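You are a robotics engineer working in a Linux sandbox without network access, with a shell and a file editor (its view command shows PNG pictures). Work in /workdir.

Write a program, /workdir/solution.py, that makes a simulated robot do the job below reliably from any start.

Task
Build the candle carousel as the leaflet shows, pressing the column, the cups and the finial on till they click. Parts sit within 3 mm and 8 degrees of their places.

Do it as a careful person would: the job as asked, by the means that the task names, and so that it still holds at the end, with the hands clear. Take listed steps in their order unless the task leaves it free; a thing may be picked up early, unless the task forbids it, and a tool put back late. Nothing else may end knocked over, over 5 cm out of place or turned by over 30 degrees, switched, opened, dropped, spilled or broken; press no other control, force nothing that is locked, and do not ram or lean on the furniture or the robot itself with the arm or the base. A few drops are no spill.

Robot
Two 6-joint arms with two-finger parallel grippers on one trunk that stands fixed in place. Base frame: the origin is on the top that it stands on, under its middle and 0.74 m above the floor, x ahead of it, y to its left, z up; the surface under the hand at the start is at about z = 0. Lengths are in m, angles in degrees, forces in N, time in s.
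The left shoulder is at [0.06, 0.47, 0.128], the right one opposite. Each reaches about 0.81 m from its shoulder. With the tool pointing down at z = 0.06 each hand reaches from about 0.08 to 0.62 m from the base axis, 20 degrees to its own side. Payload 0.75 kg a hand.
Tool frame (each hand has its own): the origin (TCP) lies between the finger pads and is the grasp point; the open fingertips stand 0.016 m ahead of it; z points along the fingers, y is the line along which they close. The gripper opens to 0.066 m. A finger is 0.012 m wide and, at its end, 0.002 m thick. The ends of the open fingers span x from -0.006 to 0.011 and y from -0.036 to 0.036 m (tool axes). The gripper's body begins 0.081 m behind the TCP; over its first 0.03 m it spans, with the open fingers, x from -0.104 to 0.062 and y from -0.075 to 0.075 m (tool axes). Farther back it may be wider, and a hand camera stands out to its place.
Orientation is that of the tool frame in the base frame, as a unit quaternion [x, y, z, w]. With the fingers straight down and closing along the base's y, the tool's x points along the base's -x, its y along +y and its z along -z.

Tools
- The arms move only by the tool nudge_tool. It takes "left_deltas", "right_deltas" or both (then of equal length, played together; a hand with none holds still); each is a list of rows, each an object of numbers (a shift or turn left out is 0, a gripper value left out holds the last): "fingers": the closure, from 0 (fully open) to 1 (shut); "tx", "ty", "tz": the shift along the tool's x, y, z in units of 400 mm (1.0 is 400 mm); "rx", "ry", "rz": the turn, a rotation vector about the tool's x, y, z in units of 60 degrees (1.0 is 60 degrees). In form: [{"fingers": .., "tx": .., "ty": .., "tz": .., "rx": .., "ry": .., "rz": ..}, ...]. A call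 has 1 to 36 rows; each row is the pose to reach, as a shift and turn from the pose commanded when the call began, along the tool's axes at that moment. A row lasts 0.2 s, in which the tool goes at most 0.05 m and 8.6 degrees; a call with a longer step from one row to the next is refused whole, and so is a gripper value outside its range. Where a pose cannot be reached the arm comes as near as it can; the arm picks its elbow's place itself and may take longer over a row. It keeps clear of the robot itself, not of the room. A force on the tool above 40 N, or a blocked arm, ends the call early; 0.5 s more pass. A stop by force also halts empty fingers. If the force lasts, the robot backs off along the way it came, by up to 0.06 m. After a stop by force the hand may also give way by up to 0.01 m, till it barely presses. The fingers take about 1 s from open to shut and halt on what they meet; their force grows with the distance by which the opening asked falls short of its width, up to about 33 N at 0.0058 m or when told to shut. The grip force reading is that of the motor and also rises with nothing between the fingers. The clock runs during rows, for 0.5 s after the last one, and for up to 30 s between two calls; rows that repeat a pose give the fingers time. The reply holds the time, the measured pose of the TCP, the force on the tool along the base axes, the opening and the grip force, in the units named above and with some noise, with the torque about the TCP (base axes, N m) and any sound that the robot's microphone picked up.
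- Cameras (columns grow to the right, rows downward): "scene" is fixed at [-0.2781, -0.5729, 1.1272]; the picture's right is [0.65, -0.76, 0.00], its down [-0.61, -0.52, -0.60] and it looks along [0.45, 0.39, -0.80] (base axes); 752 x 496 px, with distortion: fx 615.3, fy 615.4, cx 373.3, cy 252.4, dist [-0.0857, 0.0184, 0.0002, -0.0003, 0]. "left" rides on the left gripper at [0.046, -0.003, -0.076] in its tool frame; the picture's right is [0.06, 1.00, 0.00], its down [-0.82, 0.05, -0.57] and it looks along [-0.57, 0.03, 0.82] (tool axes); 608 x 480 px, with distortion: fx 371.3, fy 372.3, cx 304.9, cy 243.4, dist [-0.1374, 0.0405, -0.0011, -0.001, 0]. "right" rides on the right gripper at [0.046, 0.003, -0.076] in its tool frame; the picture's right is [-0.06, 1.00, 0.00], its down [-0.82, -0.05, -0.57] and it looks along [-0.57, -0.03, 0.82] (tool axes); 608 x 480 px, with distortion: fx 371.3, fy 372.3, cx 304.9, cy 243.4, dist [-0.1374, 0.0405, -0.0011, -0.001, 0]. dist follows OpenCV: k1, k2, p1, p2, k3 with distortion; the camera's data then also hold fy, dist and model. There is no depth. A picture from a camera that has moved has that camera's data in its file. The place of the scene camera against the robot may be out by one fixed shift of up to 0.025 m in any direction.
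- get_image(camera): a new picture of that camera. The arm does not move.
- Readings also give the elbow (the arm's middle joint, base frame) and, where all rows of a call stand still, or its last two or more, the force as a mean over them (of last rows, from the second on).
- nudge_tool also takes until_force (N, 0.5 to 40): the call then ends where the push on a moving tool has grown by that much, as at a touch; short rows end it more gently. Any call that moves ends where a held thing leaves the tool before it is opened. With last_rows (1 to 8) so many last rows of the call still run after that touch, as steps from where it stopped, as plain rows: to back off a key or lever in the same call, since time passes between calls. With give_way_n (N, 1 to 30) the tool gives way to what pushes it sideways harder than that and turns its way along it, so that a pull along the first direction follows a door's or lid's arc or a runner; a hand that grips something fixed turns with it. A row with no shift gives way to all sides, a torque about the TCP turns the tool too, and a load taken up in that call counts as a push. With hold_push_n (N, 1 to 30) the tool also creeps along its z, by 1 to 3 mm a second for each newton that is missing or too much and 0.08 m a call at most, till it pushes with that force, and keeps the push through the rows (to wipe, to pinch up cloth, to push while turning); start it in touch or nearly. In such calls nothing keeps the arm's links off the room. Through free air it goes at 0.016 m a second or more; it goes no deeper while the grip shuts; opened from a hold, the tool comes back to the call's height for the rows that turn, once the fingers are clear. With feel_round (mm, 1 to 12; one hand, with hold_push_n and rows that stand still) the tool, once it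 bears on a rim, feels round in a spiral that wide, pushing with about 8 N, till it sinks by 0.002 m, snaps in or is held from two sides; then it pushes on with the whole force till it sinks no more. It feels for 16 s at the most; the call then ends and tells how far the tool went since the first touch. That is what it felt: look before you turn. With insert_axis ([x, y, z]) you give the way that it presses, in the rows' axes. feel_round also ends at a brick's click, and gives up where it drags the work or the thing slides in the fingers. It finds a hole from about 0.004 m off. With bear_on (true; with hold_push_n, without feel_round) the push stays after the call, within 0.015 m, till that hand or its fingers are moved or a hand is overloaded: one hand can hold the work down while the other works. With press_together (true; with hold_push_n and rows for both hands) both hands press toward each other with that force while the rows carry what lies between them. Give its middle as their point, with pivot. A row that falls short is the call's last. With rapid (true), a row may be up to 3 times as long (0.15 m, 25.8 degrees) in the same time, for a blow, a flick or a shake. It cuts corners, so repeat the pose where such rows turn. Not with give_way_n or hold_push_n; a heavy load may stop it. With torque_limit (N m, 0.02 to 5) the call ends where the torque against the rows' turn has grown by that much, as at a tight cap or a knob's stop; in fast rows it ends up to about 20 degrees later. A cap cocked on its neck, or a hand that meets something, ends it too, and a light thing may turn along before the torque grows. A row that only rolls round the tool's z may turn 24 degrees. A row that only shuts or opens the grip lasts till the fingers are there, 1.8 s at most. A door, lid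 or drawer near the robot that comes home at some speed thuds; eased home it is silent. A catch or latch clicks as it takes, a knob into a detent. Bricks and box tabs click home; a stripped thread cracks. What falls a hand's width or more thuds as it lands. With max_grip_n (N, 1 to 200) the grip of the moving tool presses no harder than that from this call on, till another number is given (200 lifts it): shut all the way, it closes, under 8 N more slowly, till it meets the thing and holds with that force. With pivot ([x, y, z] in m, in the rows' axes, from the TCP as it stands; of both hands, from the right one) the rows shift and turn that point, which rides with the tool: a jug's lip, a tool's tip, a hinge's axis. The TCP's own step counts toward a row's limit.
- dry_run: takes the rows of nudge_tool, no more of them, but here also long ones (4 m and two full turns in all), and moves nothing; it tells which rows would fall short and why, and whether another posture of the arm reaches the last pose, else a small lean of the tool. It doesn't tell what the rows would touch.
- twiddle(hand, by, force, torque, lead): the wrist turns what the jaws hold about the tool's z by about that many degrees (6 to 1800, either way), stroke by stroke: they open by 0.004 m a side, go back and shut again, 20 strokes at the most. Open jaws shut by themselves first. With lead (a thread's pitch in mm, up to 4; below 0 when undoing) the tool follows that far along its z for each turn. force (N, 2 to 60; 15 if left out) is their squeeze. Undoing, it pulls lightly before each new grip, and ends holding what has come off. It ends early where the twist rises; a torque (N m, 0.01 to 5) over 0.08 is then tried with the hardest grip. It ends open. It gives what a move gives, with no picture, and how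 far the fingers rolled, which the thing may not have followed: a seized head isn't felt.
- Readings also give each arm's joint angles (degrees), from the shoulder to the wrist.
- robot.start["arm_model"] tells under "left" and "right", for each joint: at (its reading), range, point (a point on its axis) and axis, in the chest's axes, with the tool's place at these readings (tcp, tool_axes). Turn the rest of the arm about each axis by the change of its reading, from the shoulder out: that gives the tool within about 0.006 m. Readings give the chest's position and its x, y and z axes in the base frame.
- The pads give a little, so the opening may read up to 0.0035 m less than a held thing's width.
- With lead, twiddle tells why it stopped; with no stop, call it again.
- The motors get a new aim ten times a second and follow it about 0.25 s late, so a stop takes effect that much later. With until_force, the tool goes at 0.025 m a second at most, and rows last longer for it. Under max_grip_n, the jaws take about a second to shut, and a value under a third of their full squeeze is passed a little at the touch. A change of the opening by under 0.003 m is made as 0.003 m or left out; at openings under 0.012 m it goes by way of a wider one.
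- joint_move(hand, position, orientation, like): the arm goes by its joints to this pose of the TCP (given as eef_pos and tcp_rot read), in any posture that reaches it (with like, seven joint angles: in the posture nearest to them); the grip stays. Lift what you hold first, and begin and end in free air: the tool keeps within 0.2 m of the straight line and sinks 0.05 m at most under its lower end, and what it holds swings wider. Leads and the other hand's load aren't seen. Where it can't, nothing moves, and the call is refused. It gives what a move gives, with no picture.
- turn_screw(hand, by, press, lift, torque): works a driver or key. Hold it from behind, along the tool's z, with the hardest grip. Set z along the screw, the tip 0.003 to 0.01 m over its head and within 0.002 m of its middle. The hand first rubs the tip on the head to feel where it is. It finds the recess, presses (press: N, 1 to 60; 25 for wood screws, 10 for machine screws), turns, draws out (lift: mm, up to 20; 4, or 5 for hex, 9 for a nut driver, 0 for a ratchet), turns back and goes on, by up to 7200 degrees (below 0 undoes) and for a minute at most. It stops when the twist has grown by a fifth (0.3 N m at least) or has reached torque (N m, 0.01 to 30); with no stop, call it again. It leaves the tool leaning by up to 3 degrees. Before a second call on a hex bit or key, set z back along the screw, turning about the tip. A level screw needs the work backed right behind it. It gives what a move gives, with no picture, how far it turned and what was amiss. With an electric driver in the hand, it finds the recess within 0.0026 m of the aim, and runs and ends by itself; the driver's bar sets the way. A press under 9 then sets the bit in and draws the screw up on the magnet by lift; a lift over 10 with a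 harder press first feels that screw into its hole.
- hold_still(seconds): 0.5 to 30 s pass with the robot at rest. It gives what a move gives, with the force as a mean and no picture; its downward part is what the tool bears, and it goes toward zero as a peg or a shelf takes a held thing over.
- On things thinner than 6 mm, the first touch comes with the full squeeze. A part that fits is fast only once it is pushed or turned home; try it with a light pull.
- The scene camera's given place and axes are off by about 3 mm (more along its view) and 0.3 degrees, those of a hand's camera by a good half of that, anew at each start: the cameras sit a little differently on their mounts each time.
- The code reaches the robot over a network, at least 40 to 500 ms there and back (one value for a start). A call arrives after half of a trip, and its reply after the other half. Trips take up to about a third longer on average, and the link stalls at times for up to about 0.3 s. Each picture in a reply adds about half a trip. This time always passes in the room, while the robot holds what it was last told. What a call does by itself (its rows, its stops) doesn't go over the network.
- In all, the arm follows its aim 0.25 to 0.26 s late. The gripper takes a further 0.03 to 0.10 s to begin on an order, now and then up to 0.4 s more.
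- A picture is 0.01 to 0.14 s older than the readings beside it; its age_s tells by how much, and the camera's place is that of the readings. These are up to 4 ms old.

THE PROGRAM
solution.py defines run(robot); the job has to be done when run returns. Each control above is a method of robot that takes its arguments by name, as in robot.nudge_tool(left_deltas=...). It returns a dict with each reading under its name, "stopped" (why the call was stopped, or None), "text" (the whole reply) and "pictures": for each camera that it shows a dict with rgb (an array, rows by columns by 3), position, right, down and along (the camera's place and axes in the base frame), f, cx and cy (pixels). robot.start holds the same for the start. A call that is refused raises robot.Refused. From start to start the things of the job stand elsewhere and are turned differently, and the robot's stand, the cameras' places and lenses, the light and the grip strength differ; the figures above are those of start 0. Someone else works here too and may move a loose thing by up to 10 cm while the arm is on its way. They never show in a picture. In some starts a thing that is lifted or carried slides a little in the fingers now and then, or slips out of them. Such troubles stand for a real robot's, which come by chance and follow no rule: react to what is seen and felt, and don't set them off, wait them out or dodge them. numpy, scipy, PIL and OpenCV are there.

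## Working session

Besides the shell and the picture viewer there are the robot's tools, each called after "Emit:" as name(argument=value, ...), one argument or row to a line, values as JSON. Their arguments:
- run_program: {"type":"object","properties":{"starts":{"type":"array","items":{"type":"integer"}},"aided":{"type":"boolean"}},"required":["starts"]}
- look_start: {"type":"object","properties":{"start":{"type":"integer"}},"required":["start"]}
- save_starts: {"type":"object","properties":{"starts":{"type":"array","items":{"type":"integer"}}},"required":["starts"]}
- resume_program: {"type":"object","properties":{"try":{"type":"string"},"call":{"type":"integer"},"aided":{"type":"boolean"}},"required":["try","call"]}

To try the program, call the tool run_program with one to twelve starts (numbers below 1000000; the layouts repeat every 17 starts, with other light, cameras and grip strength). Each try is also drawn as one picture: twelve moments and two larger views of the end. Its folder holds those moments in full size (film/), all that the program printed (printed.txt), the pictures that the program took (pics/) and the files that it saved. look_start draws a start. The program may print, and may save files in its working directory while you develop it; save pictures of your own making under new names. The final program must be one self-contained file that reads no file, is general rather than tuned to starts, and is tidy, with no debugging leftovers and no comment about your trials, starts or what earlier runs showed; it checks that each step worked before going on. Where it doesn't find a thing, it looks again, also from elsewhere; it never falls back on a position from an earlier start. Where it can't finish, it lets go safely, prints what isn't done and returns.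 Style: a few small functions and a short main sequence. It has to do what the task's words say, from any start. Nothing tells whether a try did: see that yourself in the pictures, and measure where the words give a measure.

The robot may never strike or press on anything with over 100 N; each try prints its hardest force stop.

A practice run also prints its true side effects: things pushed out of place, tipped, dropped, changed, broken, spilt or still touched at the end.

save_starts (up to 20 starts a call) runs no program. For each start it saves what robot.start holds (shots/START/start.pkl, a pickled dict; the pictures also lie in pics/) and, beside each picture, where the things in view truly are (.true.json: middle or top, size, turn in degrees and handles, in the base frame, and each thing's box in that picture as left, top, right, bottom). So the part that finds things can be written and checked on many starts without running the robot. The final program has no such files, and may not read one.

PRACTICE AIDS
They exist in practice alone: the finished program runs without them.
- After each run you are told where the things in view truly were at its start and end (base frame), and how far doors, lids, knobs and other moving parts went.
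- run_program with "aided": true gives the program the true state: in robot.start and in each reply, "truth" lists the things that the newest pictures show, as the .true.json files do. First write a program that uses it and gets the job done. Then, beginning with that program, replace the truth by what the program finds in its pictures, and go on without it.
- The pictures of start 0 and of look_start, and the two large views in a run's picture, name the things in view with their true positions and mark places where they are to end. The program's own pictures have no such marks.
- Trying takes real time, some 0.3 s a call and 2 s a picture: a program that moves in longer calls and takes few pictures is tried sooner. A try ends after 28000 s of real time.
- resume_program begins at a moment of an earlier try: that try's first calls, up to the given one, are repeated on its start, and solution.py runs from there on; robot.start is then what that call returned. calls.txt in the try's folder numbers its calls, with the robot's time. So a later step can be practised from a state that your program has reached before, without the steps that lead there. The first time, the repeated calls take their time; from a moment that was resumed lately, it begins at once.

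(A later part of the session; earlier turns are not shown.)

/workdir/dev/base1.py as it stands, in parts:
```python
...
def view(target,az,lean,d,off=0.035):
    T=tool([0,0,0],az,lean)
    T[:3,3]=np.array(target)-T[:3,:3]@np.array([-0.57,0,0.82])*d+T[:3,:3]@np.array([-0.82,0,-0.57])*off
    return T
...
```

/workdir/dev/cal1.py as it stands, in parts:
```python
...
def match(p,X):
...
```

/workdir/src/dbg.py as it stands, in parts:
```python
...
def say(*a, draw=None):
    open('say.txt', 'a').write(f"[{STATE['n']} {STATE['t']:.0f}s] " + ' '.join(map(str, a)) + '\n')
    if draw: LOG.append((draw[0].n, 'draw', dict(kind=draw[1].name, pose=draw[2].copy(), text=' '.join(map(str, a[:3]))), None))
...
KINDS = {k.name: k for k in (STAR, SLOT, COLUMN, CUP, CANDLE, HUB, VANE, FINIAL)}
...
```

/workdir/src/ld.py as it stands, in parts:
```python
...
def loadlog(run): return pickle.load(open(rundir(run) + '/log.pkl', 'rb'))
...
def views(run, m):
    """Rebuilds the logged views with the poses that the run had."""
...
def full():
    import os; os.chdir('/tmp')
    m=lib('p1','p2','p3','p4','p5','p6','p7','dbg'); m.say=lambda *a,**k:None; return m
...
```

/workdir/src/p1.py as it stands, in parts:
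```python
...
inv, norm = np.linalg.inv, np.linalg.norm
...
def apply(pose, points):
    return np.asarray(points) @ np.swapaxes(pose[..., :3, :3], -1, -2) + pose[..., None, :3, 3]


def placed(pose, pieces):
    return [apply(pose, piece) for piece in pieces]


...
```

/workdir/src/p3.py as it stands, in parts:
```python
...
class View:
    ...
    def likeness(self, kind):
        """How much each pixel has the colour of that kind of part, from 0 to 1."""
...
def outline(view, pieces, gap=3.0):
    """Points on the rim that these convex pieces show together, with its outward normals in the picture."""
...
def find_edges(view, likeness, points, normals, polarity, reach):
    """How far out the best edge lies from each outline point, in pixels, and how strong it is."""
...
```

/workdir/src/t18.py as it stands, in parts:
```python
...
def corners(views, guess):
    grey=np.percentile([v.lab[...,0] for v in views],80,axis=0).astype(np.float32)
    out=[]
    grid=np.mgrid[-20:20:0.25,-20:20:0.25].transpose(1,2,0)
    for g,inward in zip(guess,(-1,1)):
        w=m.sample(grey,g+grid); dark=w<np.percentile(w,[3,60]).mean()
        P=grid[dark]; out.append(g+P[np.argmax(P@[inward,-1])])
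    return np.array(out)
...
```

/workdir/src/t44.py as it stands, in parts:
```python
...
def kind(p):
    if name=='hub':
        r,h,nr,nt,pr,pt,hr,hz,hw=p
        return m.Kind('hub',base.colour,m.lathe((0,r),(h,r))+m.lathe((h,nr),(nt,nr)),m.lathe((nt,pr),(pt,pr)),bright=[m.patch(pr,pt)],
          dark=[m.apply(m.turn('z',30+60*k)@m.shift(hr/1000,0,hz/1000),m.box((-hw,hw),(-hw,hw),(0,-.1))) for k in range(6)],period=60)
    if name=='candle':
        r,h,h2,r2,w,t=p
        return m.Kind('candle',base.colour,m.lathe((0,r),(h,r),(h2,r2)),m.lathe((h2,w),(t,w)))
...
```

Emit:
run_program(
  starts=[438,441,442,443,444,445,446,447,448,449,450,451],
)

```text
start 438: the program ran to its end; ended at 3524 s after 1247 calls; force stops 0; side effects: carousel vane is still touched; picture: runs/032_start438/film.png
truly, at the start (base frame, m): star base middle [0.337, 0.008, 0.03], turned -90.0 degrees; carousel candle middle [0.303, 0.371, 0.059], turned -90.0 degrees; carousel candle middle [0.303, 0.327, 0.059], turned -90.0 degrees; carousel candle middle [0.303, 0.283, 0.059], turned -90.0 degrees; carousel candle middle [0.303, 0.239, 0.059], turned -90.0 degrees; carousel candle middle [0.303, 0.195, 0.059], turned -90.0 degrees; fan hub middle [0.468, -0.127, 0.033], turned -90.0 degrees; fan vane middle [0.443, 0.37, 0.041], turned 0.0 degrees; fan vane middle [0.443, 0.308, 0.041], turned 0.0 degrees; fan vane middle [0.443, 0.246, 0.041], turned 0.0 degrees; fan vane middle [0.443, -0.23, 0.041], turned 0.0 degrees; fan vane middle [0.443, -0.292, 0.041], turned 0.0 degrees; fan vane middle [0.443, -0.354, 0.041], turned 0.0 degrees; centre column middle [0.494, 0.134, 0.027], turned 80.0 degrees; candle cup middle [0.191, -0.276, 0.015],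 turned -148.0 degrees; candle cup middle [0.385, -0.141, 0.027], turned 21.0 degrees
truly, at the end (base frame, m): star base middle [0.337, 0.008, 0.03], turned -90.0 degrees; carousel candle middle [0.412, 0.008, 0.086], turned 9.0 degrees; carousel candle middle [0.26, -0.04, 0.086], turned -6.0 degrees; carousel candle middle [0.355, 0.088, 0.086], turned -39.0 degrees; carousel candle middle [0.26, 0.058, 0.086], turned -127.0 degrees; fan hub middle [0.327, 0.008, 0.207], turned -118.0 degrees; fan vane middle [0.443, 0.37, 0.041], turned 0.0 degrees; fan vane middle [0.443, 0.308, 0.041], turned 0.0 degrees; fan vane middle [0.443, 0.246, 0.041], turned 0.0 degrees; fan vane middle [0.271, -0.469, 0.233], turned 1.0 degrees; fan vane middle [0.44, -0.293, 0.041], turned 0.0 degrees; fan vane middle [0.294, -0.055, 0.203], turned -118.0 degrees; centre column middle [0.328, 0.008, 0.124], turned 38.0 degrees; candle cup middle [0.26, -0.041, 0.049], turned -90.0 degrees; candle cup middle [0.354, 0.088, 0.049], turned 47.0 degrees; candle cup middle [0.412, 0.008, 0.049], turned -8.0 degrees
Setback: a cup is not where it was
Setback: a cup is not where it was
Setback: the vane has turned too far in the hand
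Setback: the vane cannot be set down as it is held
Setback: the vane cannot be set down as it is held
Setback: the vane cannot be set down as it is held
Setback: the vane cannot be set down as it is held
Setback: the vane cannot be set down as it is held
Setback: the vane cannot be set down as it is held
Setback: the vane cannot be set down as it is held
Setback: the vane cannot be set down as it is held
Setback: the vane cannot be set down as it is held
Not fitted: vane, vane, vane, vane, vane, finial

start 441: the program ran to its end; ended at 1883 s after 999 calls; force stops 0; side effects: none; picture: runs/032_start441/film.png
truly, at the start (base frame, m): star base middle [0.337, 0.008, 0.03], turned -90.0 degrees; carousel candle middle [0.303, 0.371, 0.059], turned -90.0 degrees; carousel candle middle [0.303, 0.327, 0.059], turned -90.0 degrees; carousel candle middle [0.303, 0.283, 0.059], turned -90.0 degrees; carousel candle middle [0.303, 0.239, 0.059], turned -90.0 degrees; carousel candle middle [0.303, 0.195, 0.059], turned -90.0 degrees; fan hub middle [0.468, -0.127, 0.033], turned -90.0 degrees; fan vane middle [0.443, 0.37, 0.041], turned 0.0 degrees; fan vane middle [0.443, 0.308, 0.041], turned 0.0 degrees; fan vane middle [0.443, 0.246, 0.041], turned 0.0 degrees; fan vane middle [0.443, -0.23, 0.041], turned 0.0 degrees; fan vane middle [0.443, -0.292, 0.041], turned 0.0 degrees; fan vane middle [0.443, -0.354, 0.041], turned 0.0 degrees; centre column middle [0.498, 0.064, 0.024], turned -31.0 degrees; candle cup middle [0.185, -0.13, 0.015], turned 159.0 degrees; candle cup middle [0.323, -0.215, 0.027], turned -90.0 degrees
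truly, at the end (base frame, m): star base middle [0.337, 0.008, 0.03], turned -90.0 degrees; carousel candle middle [0.354, -0.071, 0.086], turned 57.0 degrees; carousel candle middle [0.261, -0.04, 0.087], turned 59.0 degrees; carousel candle middle [0.26, 0.058, 0.086], turned -18.0 degrees; carousel candle middle [0.412, 0.009, 0.087], turned 44.0 degrees; carousel candle middle [0.354, 0.088, 0.087], turned 150.0 degrees; fan hub middle [0.328, 0.009, 0.207], turned -27.0 degrees; fan vane middle [0.324, 0.08, 0.204], turned 93.0 degrees; fan vane middle [0.391, -0.023, 0.206], turned -27.0 degrees; fan vane middle [0.268, -0.03, 0.206], turned -147.0 degrees; fan vane middle [0.387, 0.048, 0.205], turned 33.0 degrees; fan vane middle [0.264, 0.041, 0.205], turned 153.0 degrees; fan vane middle [0.331, -0.062, 0.207], turned -87.0 degrees; centre column middle [0.328, 0.008, 0.124], turned 168.0 degrees; candle cup middle [0.354, 0.088, 0.049], turned 39.0 degrees; candle cup middle [0.26, -0.041, 0.049], turned 94.0 degrees
The carousel is built.

start 442: the program did not end by itself; ended at 147 s after 73 calls; force stops 0; side effects: none; picture: runs/032_start442/film.png
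truly, at the start (base frame, m): star base middle [0.337, -0.042, 0.03], turned -90.0 degrees; carousel candle middle [0.303, 0.321, 0.059], turned -90.0 degrees; carousel candle middle [0.303, 0.277, 0.059], turned -90.0 degrees; carousel candle middle [0.303, 0.233, 0.059], turned -90.0 degrees; carousel candle middle [0.303, 0.189, 0.059], turned -90.0 degrees; carousel candle middle [0.303, 0.145, 0.059], turned -90.0 degrees; fan hub middle [0.468, -0.177, 0.033], turned -90.0 degrees; fan vane middle [0.443, 0.32, 0.041], turned 0.0 degrees; fan vane middle [0.443, 0.258, 0.041], turned 0.0 degrees; fan vane middle [0.443, 0.196, 0.041], turned 0.0 degrees; fan vane middle [0.443, -0.28, 0.041], turned 0.0 degrees; fan vane middle [0.443, -0.342, 0.041], turned 0.0 degrees; fan vane middle [0.443, -0.404, 0.041], turned 0.0 degrees; centre column middle [0.394, 0.115, 0.027], turned -168.0 degrees; candle cup middle [0.371, -0.212, 0.027], turned 55.0 degrees; candle cup middle [0.25, -0.22, 0.027], turned -132.0 degrees
truly, at the end (base frame, m): star base middle [0.337, -0.042, 0.03], turned -90.0 degrees; carousel candle middle [0.303, 0.321, 0.059], turned -90.0 degrees; carousel candle middle [0.303, 0.277, 0.059], turned -90.0 degrees; carousel candle middle [0.303, 0.233, 0.059], turned -90.0 degrees; carousel candle middle [0.303, 0.189, 0.059], turned -90.0 degrees; carousel candle middle [0.303, 0.145, 0.059], turned -90.0 degrees; fan hub middle [0.468, -0.177, 0.033], turned -90.0 degrees; fan vane middle [0.443, 0.32, 0.041], turned 0.0 degrees; fan vane middle [0.443, 0.258, 0.041], turned 0.0 degrees; fan vane middle [0.443, 0.196, 0.041], turned 0.0 degrees; fan vane middle [0.443, -0.28, 0.041], turned 0.0 degrees; fan vane middle [0.443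, -0.342, 0.041], turned 0.0 degrees; fan vane middle [0.443, -0.404, 0.041], turned 0.0 degrees; centre column middle [0.394, 0.115, 0.027], turned -168.0 degrees; candle cup middle [0.166, -0.192, 0.015], turned 157.0 degrees; candle cup middle [0.371, -0.212, 0.027], turned 55.0 degrees

start 443: the program ran to its end; ended at 2190 s after 1104 calls; force stops 0; side effects: none; picture: runs/032_start443/film.png
truly, at the start (base frame, m): star base middle [0.337, 0.008, 0.03], turned -90.0 degrees; carousel candle middle [0.303, 0.371, 0.059], turned -90.0 degrees; carousel candle middle [0.303, 0.327, 0.059], turned -90.0 degrees; carousel candle middle [0.303, 0.283, 0.059], turned -90.0 degrees; carousel candle middle [0.303, 0.239, 0.059], turned -90.0 degrees; carousel candle middle [0.303, 0.195, 0.059], turned -90.0 degrees; fan hub middle [0.468, -0.127, 0.033], turned -90.0 degrees; fan vane middle [0.443, 0.37, 0.041], turned 0.0 degrees; fan vane middle [0.443, 0.308, 0.041], turned 0.0 degrees; fan vane middle [0.443, 0.246, 0.041], turned 0.0 degrees; fan vane middle [0.443, -0.23, 0.041], turned 0.0 degrees; fan vane middle [0.443, -0.292, 0.041], turned 0.0 degrees; fan vane middle [0.443, -0.354, 0.041], turned 0.0 degrees; centre column middle [0.43, 0.163, 0.027], turned -169.0 degrees; candle cup middle [0.176, -0.21, 0.015], turned 82.0 degrees; candle cup middle [0.34, -0.145, 0.027], turned -49.0 degrees
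truly, at the end (base frame, m): star base middle [0.337, 0.008, 0.03], turned -90.0 degrees; carousel candle middle [0.412, 0.009, 0.087], turned 21.0 degrees; carousel candle middle [0.26, -0.041, 0.086], turned -172.0 degrees; carousel candle middle [0.353, 0.088, 0.086], turned 18.0 degrees; carousel candle middle [0.26, 0.057, 0.086], turned -9.0 degrees; carousel candle middle [0.354, -0.072, 0.086], turned -150.0 degrees; fan hub middle [0.327, 0.008, 0.207], turned -145.0 degrees; fan vane middle [0.386, 0.049, 0.208], turned 35.0 degrees; fan vane middle [0.263, 0.038, 0.203], turned 155.0 degrees; fan vane middle [0.392, -0.022, 0.208], turned -25.0 degrees; fan vane middle [0.334, -0.063, 0.205], turned -85.0 degrees; fan vane middle [0.269, -0.033, 0.203], turned -145.0 degrees; fan vane middle [0.321, 0.079, 0.206], turned 95.0 degrees; centre column middle [0.328, 0.008, 0.124], turned 39.0 degrees; candle cup middle [0.354, 0.088, 0.049], turned -168.0 degrees; candle cup middle [0.26, 0.057, 0.049], turned 86.0 degrees
Setback: a cup is not where it was
Setback: a cup is not where it was
The carousel is built.

start 444: the program ran to its end; ended at 2172 s after 1023 calls; force stops 0; side effects: none; picture: runs/032_start444/film.png
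truly, at the start (base frame, m): star base middle [0.337, -0.042, 0.03], turned -90.0 degrees; carousel candle middle [0.303, 0.321, 0.059], turned -90.0 degrees; carousel candle middle [0.303, 0.277, 0.059], turned -90.0 degrees; carousel candle middle [0.303, 0.233, 0.059], turned -90.0 degrees; carousel candle middle [0.303, 0.189, 0.059], turned -90.0 degrees; carousel candle middle [0.303, 0.145, 0.059], turned -90.0 degrees; fan hub middle [0.468, -0.177, 0.033], turned -90.0 degrees; fan vane middle [0.443, 0.32, 0.041], turned 0.0 degrees; fan vane middle [0.443, 0.258, 0.041], turned 0.0 degrees; fan vane middle [0.443, 0.196, 0.041], turned 0.0 degrees; fan vane middle [0.443, -0.28, 0.041], turned 0.0 degrees; fan vane middle [0.443, -0.342, 0.041], turned 0.0 degrees; fan vane middle [0.443, -0.404, 0.041], turned 0.0 degrees; centre column middle [0.481, 0.14, 0.027], turned 65.0 degrees; candle cup middle [0.267, -0.249, 0.027], turned 56.0 degrees; candle cup middle [0.346, -0.205, 0.027], turned -139.0 degrees
truly, at the end (base frame, m): star base middle [0.337, -0.042, 0.03], turned -90.0 degrees; carousel candle middle [0.412, -0.042, 0.086], turned -42.0 degrees; carousel candle middle [0.26, 0.007, 0.086], turned 68.0 degrees; carousel candle middle [0.353, 0.038, 0.086], turned -178.0 degrees; carousel candle middle [0.26, -0.09, 0.087], turned -51.0 degrees; fan hub middle [0.328, -0.042, 0.207], turned -146.0 degrees; fan vane middle [0.387, -0.003, 0.207], turned 34.0 degrees; fan vane middle [0.323, 0.029, 0.209], turned 94.0 degrees; fan vane middle [0.333, -0.113, 0.202], turned -86.0 degrees; fan vane middle [0.392, -0.074, 0.203], turned -26.0 degrees; fan vane middle [0.269, -0.082, 0.205], turned -147.0 degrees; fan vane middle [0.264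, -0.011, 0.208], turned 154.0 degrees; centre column middle [0.328, -0.042, 0.124], turned 42.0 degrees; candle cup middle [0.354, -0.122, 0.049], turned -88.0 degrees; candle cup middle [0.26, 0.007, 0.049], turned -154.0 degrees; candle cup middle [0.354, 0.038, 0.049], turned 1.0 degrees
Setback: the right hand does not get to its place
The carousel is built.

start 445: the program ran to its end; ended at 3329 s after 1605 calls; force stops 1, the hardest at 40 N; side effects: none; picture: runs/032_start445/film.png
truly, at the start (base frame, m): star base middle [0.287, -0.092, 0.03], turned -90.0 degrees; carousel candle middle [0.253, 0.271, 0.059], turned -90.0 degrees; carousel candle middle [0.253, 0.227, 0.059], turned -90.0 degrees; carousel candle middle [0.253, 0.183, 0.059], turned -90.0 degrees; carousel candle middle [0.253, 0.139, 0.059], turned -90.0 degrees; carousel candle middle [0.253, 0.095, 0.059], turned -90.0 degrees; fan hub middle [0.418, -0.227, 0.033], turned -90.0 degrees; fan vane middle [0.393, 0.27, 0.041], turned 0.0 degrees; fan vane middle [0.393, 0.208, 0.041], turned 0.0 degrees; fan vane middle [0.393, 0.146, 0.041], turned 0.0 degrees; fan vane middle [0.393, -0.33, 0.041], turned 0.0 degrees; fan vane middle [0.393, -0.392, 0.041], turned 0.0 degrees; fan vane middle [0.393, -0.454, 0.041], turned 0.0 degrees; centre column middle [0.372, 0.051, 0.027], turned -28.0 degrees; candle cup middle [0.192, -0.277, 0.027], turned -25.0 degrees; candle cup middle [0.28, -0.279, 0.027], turned 92.0 degrees
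truly, at the end (base frame, m): star base middle [0.288, -0.091, 0.03], turned -90.0 degrees; carousel candle middle [0.211, -0.041, 0.086], turned -48.0 degrees; carousel candle middle [0.304, -0.011, 0.086], turned -166.0 degrees; carousel candle middle [0.362, -0.091, 0.086], turned 148.0 degrees; carousel candle middle [0.305, -0.171, 0.086], turned 4.0 degrees; carousel candle middle [0.211, -0.141, 0.086], turned -128.0 degrees; fan hub middle [0.279, -0.09, 0.207], turned -37.0 degrees; fan vane middle [0.336, -0.134, 0.208], turned -37.0 degrees; fan vane middle [0.222, -0.048, 0.204], turned 143.0 degrees; fan vane middle [0.345, -0.063, 0.205], turned 23.0 degrees; fan vane middle [0.27, -0.161, 0.208], turned -97.0 degrees; fan vane middle [0.288, -0.02, 0.203], turned 83.0 degrees; fan vane middle [0.213, -0.118, 0.206], turned -157.0 degrees; centre column middle [0.279, -0.091, 0.124], turned 60.0 degrees; candle cup middle [0.363, -0.091, 0.049], turned 71.0 degrees; candle cup middle [0.305, -0.171, 0.049], turned -177.0 degrees
Setback: the left arm fell short: stopped in row 7 (left hand): the held thing left the tool; the commanded pose is now the measured one
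Setback: a cup is not where it was
Setback: the right arm fell short: stopped in row 6 (right hand): the held thing left the tool; the commanded pose is now the measured one
Setback: the right arm fell short: stopped in row 2 (right hand): the force on the tool passed its limit at 40 N (the readings are from after the stop); the commanded pose is now the measured one
Setback: the right hand does not get to its place
Setback: the right hand does not get to its place
Setback: a hub lay where no hand could take it
Setback: the finial does not go into its seat
Setback: the finial does not go into its seat
Setback: the finial does not go into its seat
The carousel is built.

start 446: the program ran to its end; ended at 2569 s after 1246 calls; force stops 0; side effects: none; picture: runs/032_start446/film.png
truly, at the start (base frame, m): star base middle [0.337, 0.008, 0.03], turned -90.0 degrees; carousel candle middle [0.303, 0.371, 0.059], turned -90.0 degrees; carousel candle middle [0.303, 0.327, 0.059], turned -90.0 degrees; carousel candle middle [0.303, 0.283, 0.059], turned -90.0 degrees; carousel candle middle [0.303, 0.239, 0.059], turned -90.0 degrees; carousel candle middle [0.303, 0.195, 0.059], turned -90.0 degrees; fan hub middle [0.468, -0.127, 0.033], turned -90.0 degrees; fan vane middle [0.443, 0.37, 0.041], turned 0.0 degrees; fan vane middle [0.443, 0.308, 0.041], turned 0.0 degrees; fan vane middle [0.443, 0.246, 0.041], turned 0.0 degrees; fan vane middle [0.443, -0.23, 0.041], turned 0.0 degrees; fan vane middle [0.443, -0.292, 0.041], turned 0.0 degrees; fan vane middle [0.443, -0.354, 0.041], turned 0.0 degrees; centre column middle [0.477, 0.173, 0.027], turned -120.0 degrees; candle cup middle [0.183, -0.247, 0.015], turned 64.0 degrees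; candle cup middle [0.381, -0.163, 0.027], turned 5.0 degrees
truly, at the end (base frame, m): star base middle [0.335, 0.012, 0.03], turned -90.0 degrees; carousel candle middle [0.41, 0.011, 0.086], turned 18.0 degrees; carousel candle middle [0.258, -0.038, 0.086], turned 82.0 degrees; carousel candle middle [0.352, 0.091, 0.087], turned 96.0 degrees; carousel candle middle [0.258, 0.061, 0.086], turned 53.0 degrees; carousel candle middle [0.352, -0.068, 0.086], turned -46.0 degrees; fan hub middle [0.326, 0.011, 0.207], turned -61.0 degrees; fan vane middle [0.442, 0.371, 0.041], turned 0.0 degrees; fan vane middle [0.442, 0.309, 0.041], turned 0.0 degrees; fan vane middle [0.442, 0.247, 0.041], turned 0.0 degrees; fan vane middle [0.291, -0.157, 0.033], turned 108.0 degrees; fan vane middle [0.383, -0.051, 0.047], turned -13.0 degrees; fan vane middle [0.289, -0.049, 0.203], turned -121.0 degrees; centre column middle [0.326, 0.012, 0.124], turned 40.0 degrees; candle cup middle [0.352, -0.068, 0.049], turned 11.0 degrees; candle cup middle [0.258, -0.038, 0.049], turned 178.0 degrees
Setback: a vane sticks in its rack
Setback: the vane does not go into its seat
Setback: the hub is not where it was
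Setback: the rack slot is not where it was
Setback: the right arm does not reach that far
Setback: the hub is not where it was
Setback: the rack slot is not where it was
Setback: the hub is not where it was
Setback: the right arm does not reach that far
Setback: the rack slot is not where it was
Not fitted: vane, vane, vane, vane, vane, finial

start 447: the program ran to its end; ended at 1999 s after 1047 calls; force stops 0; side effects: none; picture: runs/032_start447/film.png
truly, at the start (base frame, m): star base middle [0.337, 0.008, 0.03], turned -90.0 degrees; carousel candle middle [0.303, 0.371, 0.059], turned -90.0 degrees; carousel candle middle [0.303, 0.327, 0.059], turned -90.0 degrees; carousel candle middle [0.303, 0.283, 0.059], turned -90.0 degrees; carousel candle middle [0.303, 0.239, 0.059], turned -90.0 degrees; carousel candle middle [0.303, 0.195, 0.059], turned -90.0 degrees; fan hub middle [0.468, -0.127, 0.033], turned -90.0 degrees; fan vane middle [0.443, 0.37, 0.041], turned 0.0 degrees; fan vane middle [0.443, 0.308, 0.04], turned 0.0 degrees; fan vane middle [0.443, 0.246, 0.041], turned 0.0 degrees; fan vane middle [0.443, -0.23, 0.041], turned 0.0 degrees; fan vane middle [0.443, -0.292, 0.041], turned 0.0 degrees; fan vane middle [0.443, -0.354, 0.041], turned 0.0 degrees; centre column middle [0.512, -0.049, 0.024], turned 16.0 degrees; candle cup middle [0.169, -0.3, 0.015], turned -100.0 degrees; candle cup middle [0.326, -0.16, 0.027], turned -152.0 degrees
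truly, at the end (base frame, m): star base middle [0.337, 0.007, 0.03], turned -90.0 degrees; carousel candle middle [0.26, -0.042, 0.086], turned -52.0 degrees; carousel candle middle [0.259, 0.056, 0.086], turned 13.0 degrees; carousel candle middle [0.354, 0.088, 0.086], turned 118.0 degrees; carousel candle middle [0.412, 0.008, 0.086], turned -148.0 degrees; carousel candle middle [0.355, -0.072, 0.087], turned -142.0 degrees; fan hub middle [0.327, 0.007, 0.207], turned 147.0 degrees; fan vane middle [0.324, -0.064, 0.206], turned -92.0 degrees; fan vane middle [0.264, -0.025, 0.203], turned -152.0 degrees; fan vane middle [0.39, 0.04, 0.209], turned 27.0 degrees; fan vane middle [0.387, -0.031, 0.209], turned -33.0 degrees; fan vane middle [0.331, 0.079, 0.206], turned 87.0 degrees; fan vane middle [0.267, 0.046, 0.203], turned 147.0 degrees; centre column middle [0.328, 0.007, 0.124], turned -139.0 degrees; candle cup middle [0.26, 0.057, 0.049], turned -11.0 degrees; candle cup middle [0.354, -0.072, 0.049], turned -44.0 degrees
Setback: the star base is not where it was
The carousel is built.

start 448: the program did not end by itself; ended at 135 s after 76 calls; force stops 0; side effects: none; picture: runs/032_start448/film.png
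truly, at the start (base frame, m): star base middle [0.337, 0.108, 0.03], turned -90.0 degrees; carousel candle middle [0.303, 0.471, 0.059], turned -90.0 degrees; carousel candle middle [0.303, 0.427, 0.059], turned -90.0 degrees; carousel candle middle [0.303, 0.383, 0.059], turned -90.0 degrees; carousel candle middle [0.303, 0.339, 0.059], turned -90.0 degrees; carousel candle middle [0.303, 0.295, 0.059], turned -90.0 degrees; fan hub middle [0.468, -0.027, 0.033], turned -90.0 degrees; fan vane middle [0.443, 0.47, 0.041], turned 0.0 degrees; fan vane middle [0.443, 0.408, 0.041], turned 0.0 degrees; fan vane middle [0.443, 0.346, 0.041], turned 0.0 degrees; fan vane middle [0.443, -0.13, 0.041], turned 0.0 degrees; fan vane middle [0.443, -0.192, 0.041], turned 0.0 degrees; fan vane middle [0.443, -0.254, 0.041], turned 0.0 degrees; centre column middle [0.494, 0.269, 0.027], turned 82.0 degrees; candle cup middle [0.187, -0.179, 0.018], turned 22.0 degrees; candle cup middle [0.323, -0.115, 0.027], turned -90.0 degrees
truly, at the end (base frame, m): star base middle [0.337, 0.108, 0.03], turned -90.0 degrees; carousel candle middle [0.303, 0.471, 0.059], turned -90.0 degrees; carousel candle middle [0.303, 0.427, 0.059], turned -90.0 degrees; carousel candle middle [0.303, 0.383, 0.059], turned -90.0 degrees; carousel candle middle [0.303, 0.339, 0.059], turned -90.0 degrees; carousel candle middle [0.303, 0.295, 0.059], turned -90.0 degrees; fan hub middle [0.468, -0.027, 0.033], turned -90.0 degrees; fan vane middle [0.443, 0.47, 0.041], turned 0.0 degrees; fan vane middle [0.443, 0.408, 0.041], turned 0.0 degrees; fan vane middle [0.443, 0.346, 0.041], turned 0.0 degrees; fan vane middle [0.443, -0.13, 0.041], turned 0.0 degrees; fan vane middle [0.443,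 -0.192, 0.041], turned 0.0 degrees; fan vane middle [0.443, -0.254, 0.041], turned 0.0 degrees; centre column middle [0.494, 0.269, 0.027], turned 82.0 degrees; candle cup middle [0.187, -0.179, 0.018], turned 22.0 degrees; candle cup middle [0.323, -0.115, 0.027], turned -90.0 degrees

start 449: the program ran to its end; ended at 1747 s after 934 calls; force stops 0; side effects: none; picture: runs/032_start449/film.png
truly, at the start (base frame, m): star base middle [0.337, -0.042, 0.03], turned -90.0 degrees; carousel candle middle [0.303, 0.321, 0.059], turned -90.0 degrees; carousel candle middle [0.303, 0.277, 0.059], turned -90.0 degrees; carousel candle middle [0.303, 0.233, 0.059], turned -90.0 degrees; carousel candle middle [0.303, 0.189, 0.059], turned -90.0 degrees; carousel candle middle [0.303, 0.145, 0.059], turned -90.0 degrees; fan hub middle [0.468, -0.177, 0.033], turned -90.0 degrees; fan vane middle [0.443, 0.32, 0.041], turned 0.0 degrees; fan vane middle [0.443, 0.258, 0.041], turned 0.0 degrees; fan vane middle [0.443, 0.196, 0.041], turned 0.0 degrees; fan vane middle [0.443, -0.28, 0.041], turned 0.0 degrees; fan vane middle [0.443, -0.342, 0.041], turned 0.0 degrees; fan vane middle [0.443, -0.404, 0.041], turned 0.0 degrees; centre column middle [0.454, 0.118, 0.027], turned -135.0 degrees; candle cup middle [0.2, -0.271, 0.015], turned -52.0 degrees; candle cup middle [0.317, -0.21, 0.027], turned -4.0 degrees
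truly, at the end (base frame, m): star base middle [0.337, -0.042, 0.03], turned -90.0 degrees; carousel candle middle [0.26, -0.091, 0.086], turned 38.0 degrees; carousel candle middle [0.354, 0.039, 0.086], turned 6.0 degrees; carousel candle middle [0.412, -0.041, 0.086], turned -3.0 degrees; carousel candle middle [0.26, 0.008, 0.086], turned -173.0 degrees; carousel candle middle [0.354, -0.122, 0.086], turned -34.0 degrees; fan hub middle [0.328, -0.042, 0.207], turned -149.0 degrees; fan vane middle [0.389, -0.005, 0.208], turned 31.0 degrees; fan vane middle [0.267, -0.079, 0.204], turned -148.0 degrees; fan vane middle [0.329, -0.113, 0.207], turned -88.0 degrees; fan vane middle [0.265, -0.008, 0.203], turned 151.0 degrees; fan vane middle [0.326, 0.03, 0.205], turned 91.0 degrees; fan vane middle [0.39, -0.076, 0.209], turned -29.0 degrees; centre column middle [0.328, -0.042, 0.124], turned 48.0 degrees; candle cup middle [0.26, -0.091, 0.049], turned -147.0 degrees; candle cup middle [0.26, 0.008, 0.049], turned -71.0 degrees
The carousel is built.

start 450: the program ran to its end; ended at 1925 s after 1052 calls; force stops 0; side effects: none; picture: runs/032_start450/film.png
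truly, at the start (base frame, m): star base middle [0.337, 0.008, 0.03], turned -90.0 degrees; carousel candle middle [0.303, 0.371, 0.059], turned -90.0 degrees; carousel candle middle [0.303, 0.327, 0.059], turned -90.0 degrees; carousel candle middle [0.303, 0.283, 0.059], turned -90.0 degrees; carousel candle middle [0.303, 0.239, 0.059], turned -90.0 degrees; carousel candle middle [0.303, 0.195, 0.059], turned -90.0 degrees; fan hub middle [0.468, -0.127, 0.033], turned -90.0 degrees; fan vane middle [0.443, 0.37, 0.041], turned 0.0 degrees; fan vane middle [0.443, 0.308, 0.041], turned 0.0 degrees; fan vane middle [0.443, 0.246, 0.041], turned 0.0 degrees; fan vane middle [0.443, -0.23, 0.041], turned 0.0 degrees; fan vane middle [0.443, -0.292, 0.041], turned 0.0 degrees; fan vane middle [0.443, -0.354, 0.041], turned 0.0 degrees; centre column middle [0.424, 0.183, 0.027], turned 164.0 degrees; candle cup middle [0.24, -0.261, 0.027], turned 166.0 degrees; candle cup middle [0.37, -0.148, 0.027], turned 65.0 degrees
truly, at the end (base frame, m): star base middle [0.337, 0.008, 0.03], turned -90.0 degrees; carousel candle middle [0.26, 0.058, 0.086], turned 138.0 degrees; carousel candle middle [0.412, 0.008, 0.086], turned 50.0 degrees; carousel candle middle [0.26, -0.041, 0.086], turned -84.0 degrees; carousel candle middle [0.354, 0.088, 0.086], turned 164.0 degrees; carousel candle middle [0.354, -0.072, 0.086], turned -124.0 degrees; fan hub middle [0.328, 0.008, 0.207], turned 154.0 degrees; fan vane middle [0.264, 0.039, 0.206], turned 154.0 degrees; fan vane middle [0.387, 0.048, 0.206], turned 34.0 degrees; fan vane middle [0.269, -0.032, 0.206], turned -146.0 degrees; fan vane middle [0.392, -0.022, 0.206], turned -26.0 degrees; fan vane middle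 [0.333, -0.063, 0.206], turned -86.0 degrees; fan vane middle [0.323, 0.079, 0.206], turned 94.0 degrees; centre column middle [0.328, 0.008, 0.124], turned 37.0 degrees; candle cup middle [0.26, -0.041, 0.049], turned -160.0 degrees; candle cup middle [0.26, 0.058, 0.049], turned 102.0 degrees
The carousel is built.

start 451: the program ran to its end; ended at 2304 s after 1207 calls; force stops 0; side effects: none; picture: runs/032_start451/film.png
truly, at the start (base frame, m): star base middle [0.337, 0.008, 0.03], turned -90.0 degrees; carousel candle middle [0.303, 0.371, 0.059], turned -90.0 degrees; carousel candle middle [0.303, 0.327, 0.059], turned -90.0 degrees; carousel candle middle [0.303, 0.283, 0.059], turned -90.0 degrees; carousel candle middle [0.303, 0.239, 0.059], turned -90.0 degrees; carousel candle middle [0.303, 0.195, 0.059], turned -90.0 degrees; fan hub middle [0.468, -0.127, 0.033], turned -90.0 degrees; fan vane middle [0.443, 0.37, 0.041], turned 0.0 degrees; fan vane middle [0.443, 0.308, 0.04], turned 0.0 degrees; fan vane middle [0.443, 0.246, 0.041], turned 0.0 degrees; fan vane middle [0.443, -0.23, 0.041], turned 0.0 degrees; fan vane middle [0.443, -0.292, 0.041], turned 0.0 degrees; fan vane middle [0.443, -0.354, 0.041], turned 0.0 degrees; centre column middle [0.392, 0.185, 0.026], turned 61.0 degrees; candle cup middle [0.188, -0.258, 0.015], turned -130.0 degrees; candle cup middle [0.323, -0.215, 0.027], turned -90.0 degrees
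truly, at the end (base frame, m): star base middle [0.337, 0.008, 0.03], turned -90.0 degrees; carousel candle middle [0.26, -0.041, 0.086], turned -70.0 degrees; carousel candle middle [0.354, 0.088, 0.086], turned 160.0 degrees; carousel candle middle [0.412, 0.008, 0.086], turned 50.0 degrees; carousel candle middle [0.259, 0.057, 0.087], turned 76.0 degrees; carousel candle middle [0.354, -0.072, 0.086], turned -154.0 degrees; fan hub middle [0.328, 0.008, 0.207], turned -149.0 degrees; fan vane middle [0.267, -0.029, 0.202], turned -149.0 degrees; fan vane middle [0.329, -0.063, 0.205], turned -89.0 degrees; fan vane middle [0.388, 0.045, 0.209], turned 31.0 degrees; fan vane middle [0.39, -0.026, 0.208], turned -29.0 degrees; fan vane middle [0.326, 0.079, 0.206], turned 91.0 degrees; fan vane middle [0.266, 0.042, 0.203], turned 151.0 degrees; centre column middle [0.328, 0.008, 0.124], turned 59.0 degrees; candle cup middle [0.354, -0.072, 0.049], turned -166.0 degrees; candle cup middle [0.26, 0.057, 0.049], turned -103.0 degrees
The carousel is built.
```

```bash
cd /workdir/runs; for r in 032_start442 032_start448; do ls -la --time-style=full-iso $r | head -14; cat $r/printed.txt | tail -20; cat $r/say.txt 2>/dev/null | tail -5; tail -4 $r/calls.txt | cut -c1-200; done; ls -ld --time-style=full-iso 032_*; free -m; df -h /workdir /tmp
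```

```text
total 1596
drwxr-xr-x   4 agent agent    4096 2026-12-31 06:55:53.486757446 +0000 .
drwxr-xr-x 111 agent agent    4096 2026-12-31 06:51:54.138768195 +0000 ..
-rw-r--r--   1 agent agent    1516 1970-01-01 00:00:00.000000000 +0000 calls.txt
drwxr-xr-x   2 agent agent    4096 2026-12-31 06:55:52.822757476 +0000 film
-rw-r--r--   1 agent agent 1513513 1970-01-01 00:00:00.000000000 +0000 film.png
drwxr-xr-x   2 agent agent    4096 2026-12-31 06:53:14.764674405 +0000 pics
-rw-r--r--   1 agent agent       0 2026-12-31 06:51:29.707242860 +0000 printed.txt
-rw-r--r--   1 agent agent   96002 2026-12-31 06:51:29.392718824 +0000 solution.py
70 139.9 s nudge_tool
71 140.2 s get_image
72 144.5 s nudge_tool
73 146.5 s nudge_tool
total 1500
drwxr-xr-x   4 agent agent    4096 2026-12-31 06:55:27.650758607 +0000 .
drwxr-xr-x 111 agent agent    4096 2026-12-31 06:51:54.138768195 +0000 ..
-rw-r--r--   1 agent agent    1578 1970-01-01 00:00:00.000000000 +0000 calls.txt
drwxr-xr-x   2 agent agent    4096 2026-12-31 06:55:26.866758642 +0000 film
-rw-r--r--   1 agent agent 1414179 1970-01-01 00:00:00.000000000 +0000 film.png
drwxr-xr-x   2 agent agent    4096 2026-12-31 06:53:08.675762291 +0000 pics
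-rw-r--r--   1 agent agent       0 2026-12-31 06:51:29.790610983 +0000 printed.txt
-rw-r--r--   1 agent agent   96002 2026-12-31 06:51:29.499583705 +0000 solution.py
73 128.5 s nudge_tool
74 128.6 s get_image
75 132.4 s nudge_tool
76 134.6 s nudge_tool
drwxr-xr-x 4 agent agent 4096 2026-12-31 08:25:15.942516624 +0000 032_start438
drwxr-xr-x 4 agent agent 4096 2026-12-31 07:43:53.286628118 +0000 032_start441
drwxr-xr-x 4 agent agent 4096 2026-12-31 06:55:53.486757446 +0000 032_start442
drwxr-xr-x 4 agent agent 4096 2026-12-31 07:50:48.618609466 +0000 032_start443
drwxr-xr-x 4 agent agent 4096 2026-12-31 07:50:02.026611558 +0000 032_start444
drwxr-xr-x 4 agent agent 4096 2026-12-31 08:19:16.214532779 +0000 032_start445
drwxr-xr-x 4 agent agent 4096 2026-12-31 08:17:36.566537255 +0000 032_start446
drwxr-xr-x 4 agent agent 4096 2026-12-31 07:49:06.802614038 +0000 032_start447
drwxr-xr-x 4 agent agent 4096 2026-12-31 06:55:27.650758607 +0000 032_start448
drwxr-xr-x 4 agent agent 4096 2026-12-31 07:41:39.958634105 +0000 032_start449
drwxr-xr-x 4 agent agent 4096 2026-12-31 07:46:04.178622240 +0000 032_start450
drwxr-xr-x 4 agent agent 4096 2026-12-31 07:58:30.994588701 +0000 032_start451
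               total        used        free      shared  buff/cache   available
Mem:            3984         308        3747          13         104        3675
Swap:              0           0           0
Filesystem      Size  Used Avail Use% Mounted on
/dev/vda        252G  8.7G   73G  11% /
/dev/vda        252G  8.7G   73G  11% /
```

```bash
cd /workdir/src; export OMP_NUM_THREADS=1; python dr.py 032_start446 718f 731f 758f 768f 772f 775f 790f 819f 887f; ../sy 032_start446 712 790 'confirm|hold|host|examine' | cut -c1-130
```

```text
712 MOVE vane right from [399 -229 39] t2.1@19 y-0.2 to [321 -22 206] t2.1@175 y-93 True lean 30
715 refit vane 0.93 [-0.9 0.9 -0.9] [398 -228 38] t2.0@26 y-0.6
718 refit vane 0.88 [0 -2.1 2.2] [398 -231 40] t3.1@5 y0.9
728 grasp err [1.1 -0.1 0.6] [-1.9, -1.2, 0.8] [21 12 109 36 55 -89]
734 SETBACK a vane sticks in its rack
752 search [0.4 -0.3 0] 0 [] ['[397 -229 46] t7.6@21 y0.3']
754 search [0.4 -0.3 0] 3 [] ['[397 -229 46] t7.6@21 y0.3']
754 MOVE vane right from [397 -229 46] t7.6@21 y0.3 to [321 -21 205] t2.4@-155 y-92 True lean 30
758 refit vane 0.95 [0.4 1.3 1.3] [398 -228 48] t8.3@25 y0.6
761 refit vane 0.86 [0 -0.8 1] [398 -229 49] t8.6@24 y0.9
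765 grasp err [0.5 -0.3 0.8] [0.5, -0.3, 0.3] [22 15 104 32 61 -82]
769 to [321 -21 205] t2.4@-155 y-92 True
783 hover [0 0] [2.8 -3.9 31] [68 23 54 -23 88 68]
784  down 2.5 0 [2.3 -3.6 31] [-2.4, -2.2, 9.2]
785  down 5.0 0 [2.3 -3.5 31] [-2.5, -4.6, 10]
786  down 7.5 0 [2.2 -3.2 31] [-2.8, -6.9, 9.9]
787  down 7.5 2 [2.1 -2.9 31] [-2.0, -8.4, 9.7]
787 end [2.1 -2.9 31] 9.7 False
788 touch vane False [2.2 -3.2]
```

View /tmp/a.png

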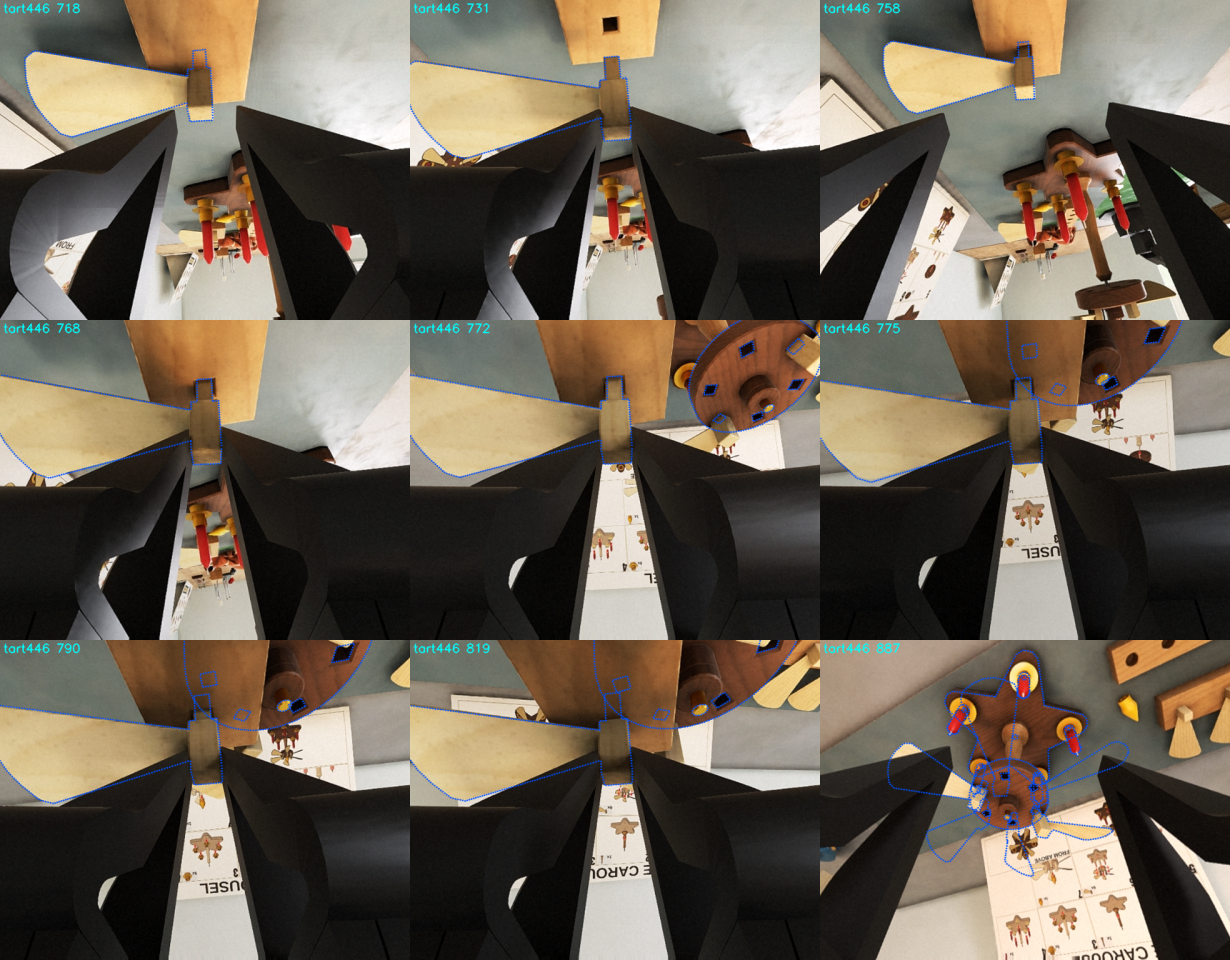

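```bash
cd /workdir/src; export OMP_NUM_THREADS=1; cat t47.py; cat > t60.py <<'E'
from ld import *
import re
m=full()
def shares(view,kind,pose):
    points, normals = m.outline(view, m.placed(pose, kind.pieces))
    foot = m.apply(m.inv(pose), points)[:, 2] < kind.corners[:, 2].min() + 0.006
    f12 = m.apply(m.inv(pose), points)[:, 2] < kind.corners[:, 2].min() + 0.012
    g, s = m.find_edges(view, view.likeness(kind), points[f12], normals[f12], 0, 3); a=np.mean((abs(g) < 1.5) & (s > 2.5))
    g, s = m.find_edges(view, view.likeness(kind), points[foot], normals[foot], 0, 5)
    return a, np.mean(s>2.5), np.median(s)
for d in sorted(sum([glob.glob(f'/workdir/runs/{r}*') for r in sys.argv[1:]],[])):
    run=d.split('/')[-1]
    try: L=loadlog(run)
    except Exception: continue
    V=views(run,m); want=False; out=[]
    ns=[]
    for l in open(d+'/say.txt'):
        mm=re.match(r'\[(\d+) \d+s\] (.*)',l)
        if not mm: continue
        if mm[2].startswith('MOVE'): want=bool(re.match(r'MOVE (vane|candle) \w+ from \[.*?\] t\d\.',mm[2]))
        if want and mm[2].startswith('hold'): ns.append(int(mm[1])); want=False
    for n in ns:
        D=[e[2] for e in L if e[1]=='draw' and e[0]==n][0]; k=m.KINDS[D['kind']]
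        a,b,c=shares(V.n(n),k,D['pose']); out.append(f"{k.name[0]}{n}:{a:.2f}/{b:.2f}/{c:.0f}" if a<.5 or b<.9 else k.name[0])
    print(run[-3:],' '.join(out),flush=True)
E
python t60.py 032; grep -l "rack" /workdir/runs/0{27,29,30}*/printed.txt
```

```text
"""share of the foot's outline in the first picture after a lift"""
from ld import *
import re
m=full()
res={'vane':[],'candle':[]}
for d in sorted(glob.glob('/workdir/runs/027*')+glob.glob('/workdir/runs/029*')+glob.glob('/workdir/runs/030*')):
    run=d.split('/')[-1]; L=loadlog(run); V=views(run,m); first=False; ns=[]
    for l in open(d+'/say.txt'):
        g=re.match(r'\[(\d+) \d+s\] (\w+) (\w+)',l)
        if not g: continue
        if g[2]=='grasp': first=True
        if g[2]=='hold' and first:
            first=False
            if g[3] in res: ns.append((int(g[1]),float(l.split()[4])))
    for n,sh in ns:
        v=V.n(n); dr=[e[2] for e in L if e[1]=='draw' and e[0]==n][0]; k=m.KINDS[dr['kind']]
        clues,_=m.edge_clues(v,[(k,dr['pose'])],[],3)
        z=m.apply(m.inv(dr['pose']),clues[:,:3])[:,2]; foot=z<k.corners[:,2].min()+0.012
        good=(abs(clues[foot,5])<1.5)&(clues[foot,6]>2.5)
        res[k.name].append((m.foot_share(v,k,dr['pose']),foot.sum(),sh,run[-3:],n))
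for k,r in res.items():
    print(k,len(r),'nan',sum(np.isnan(x[0]) for x in r)); r=[x for x in r if not np.isnan(x[0])]
    print([ (round(a,2),int(b),c,d,e) for a,b,c,d,e in sorted(r)[:10]], np.percentile([x[0] for x in r],[10,50]))
438 c c c c c v v
441 c c c c c v v v v v v
443 c c c c c v v v v892:0.62/0.82/8 v v999:0.78/0.87/3
444 c c c c c v v v v v v
445 c c c c c v v v v v v
446 c c c c c v v v v
447 c c c c c v v v v v v
449 c c c c c v v v v v v825:0.39/1.00/13
450 c c c c c v v v v v v
451 c c c c c v v695:0.87/0.79/16 v v874:0.17/1.00/10 v v
```

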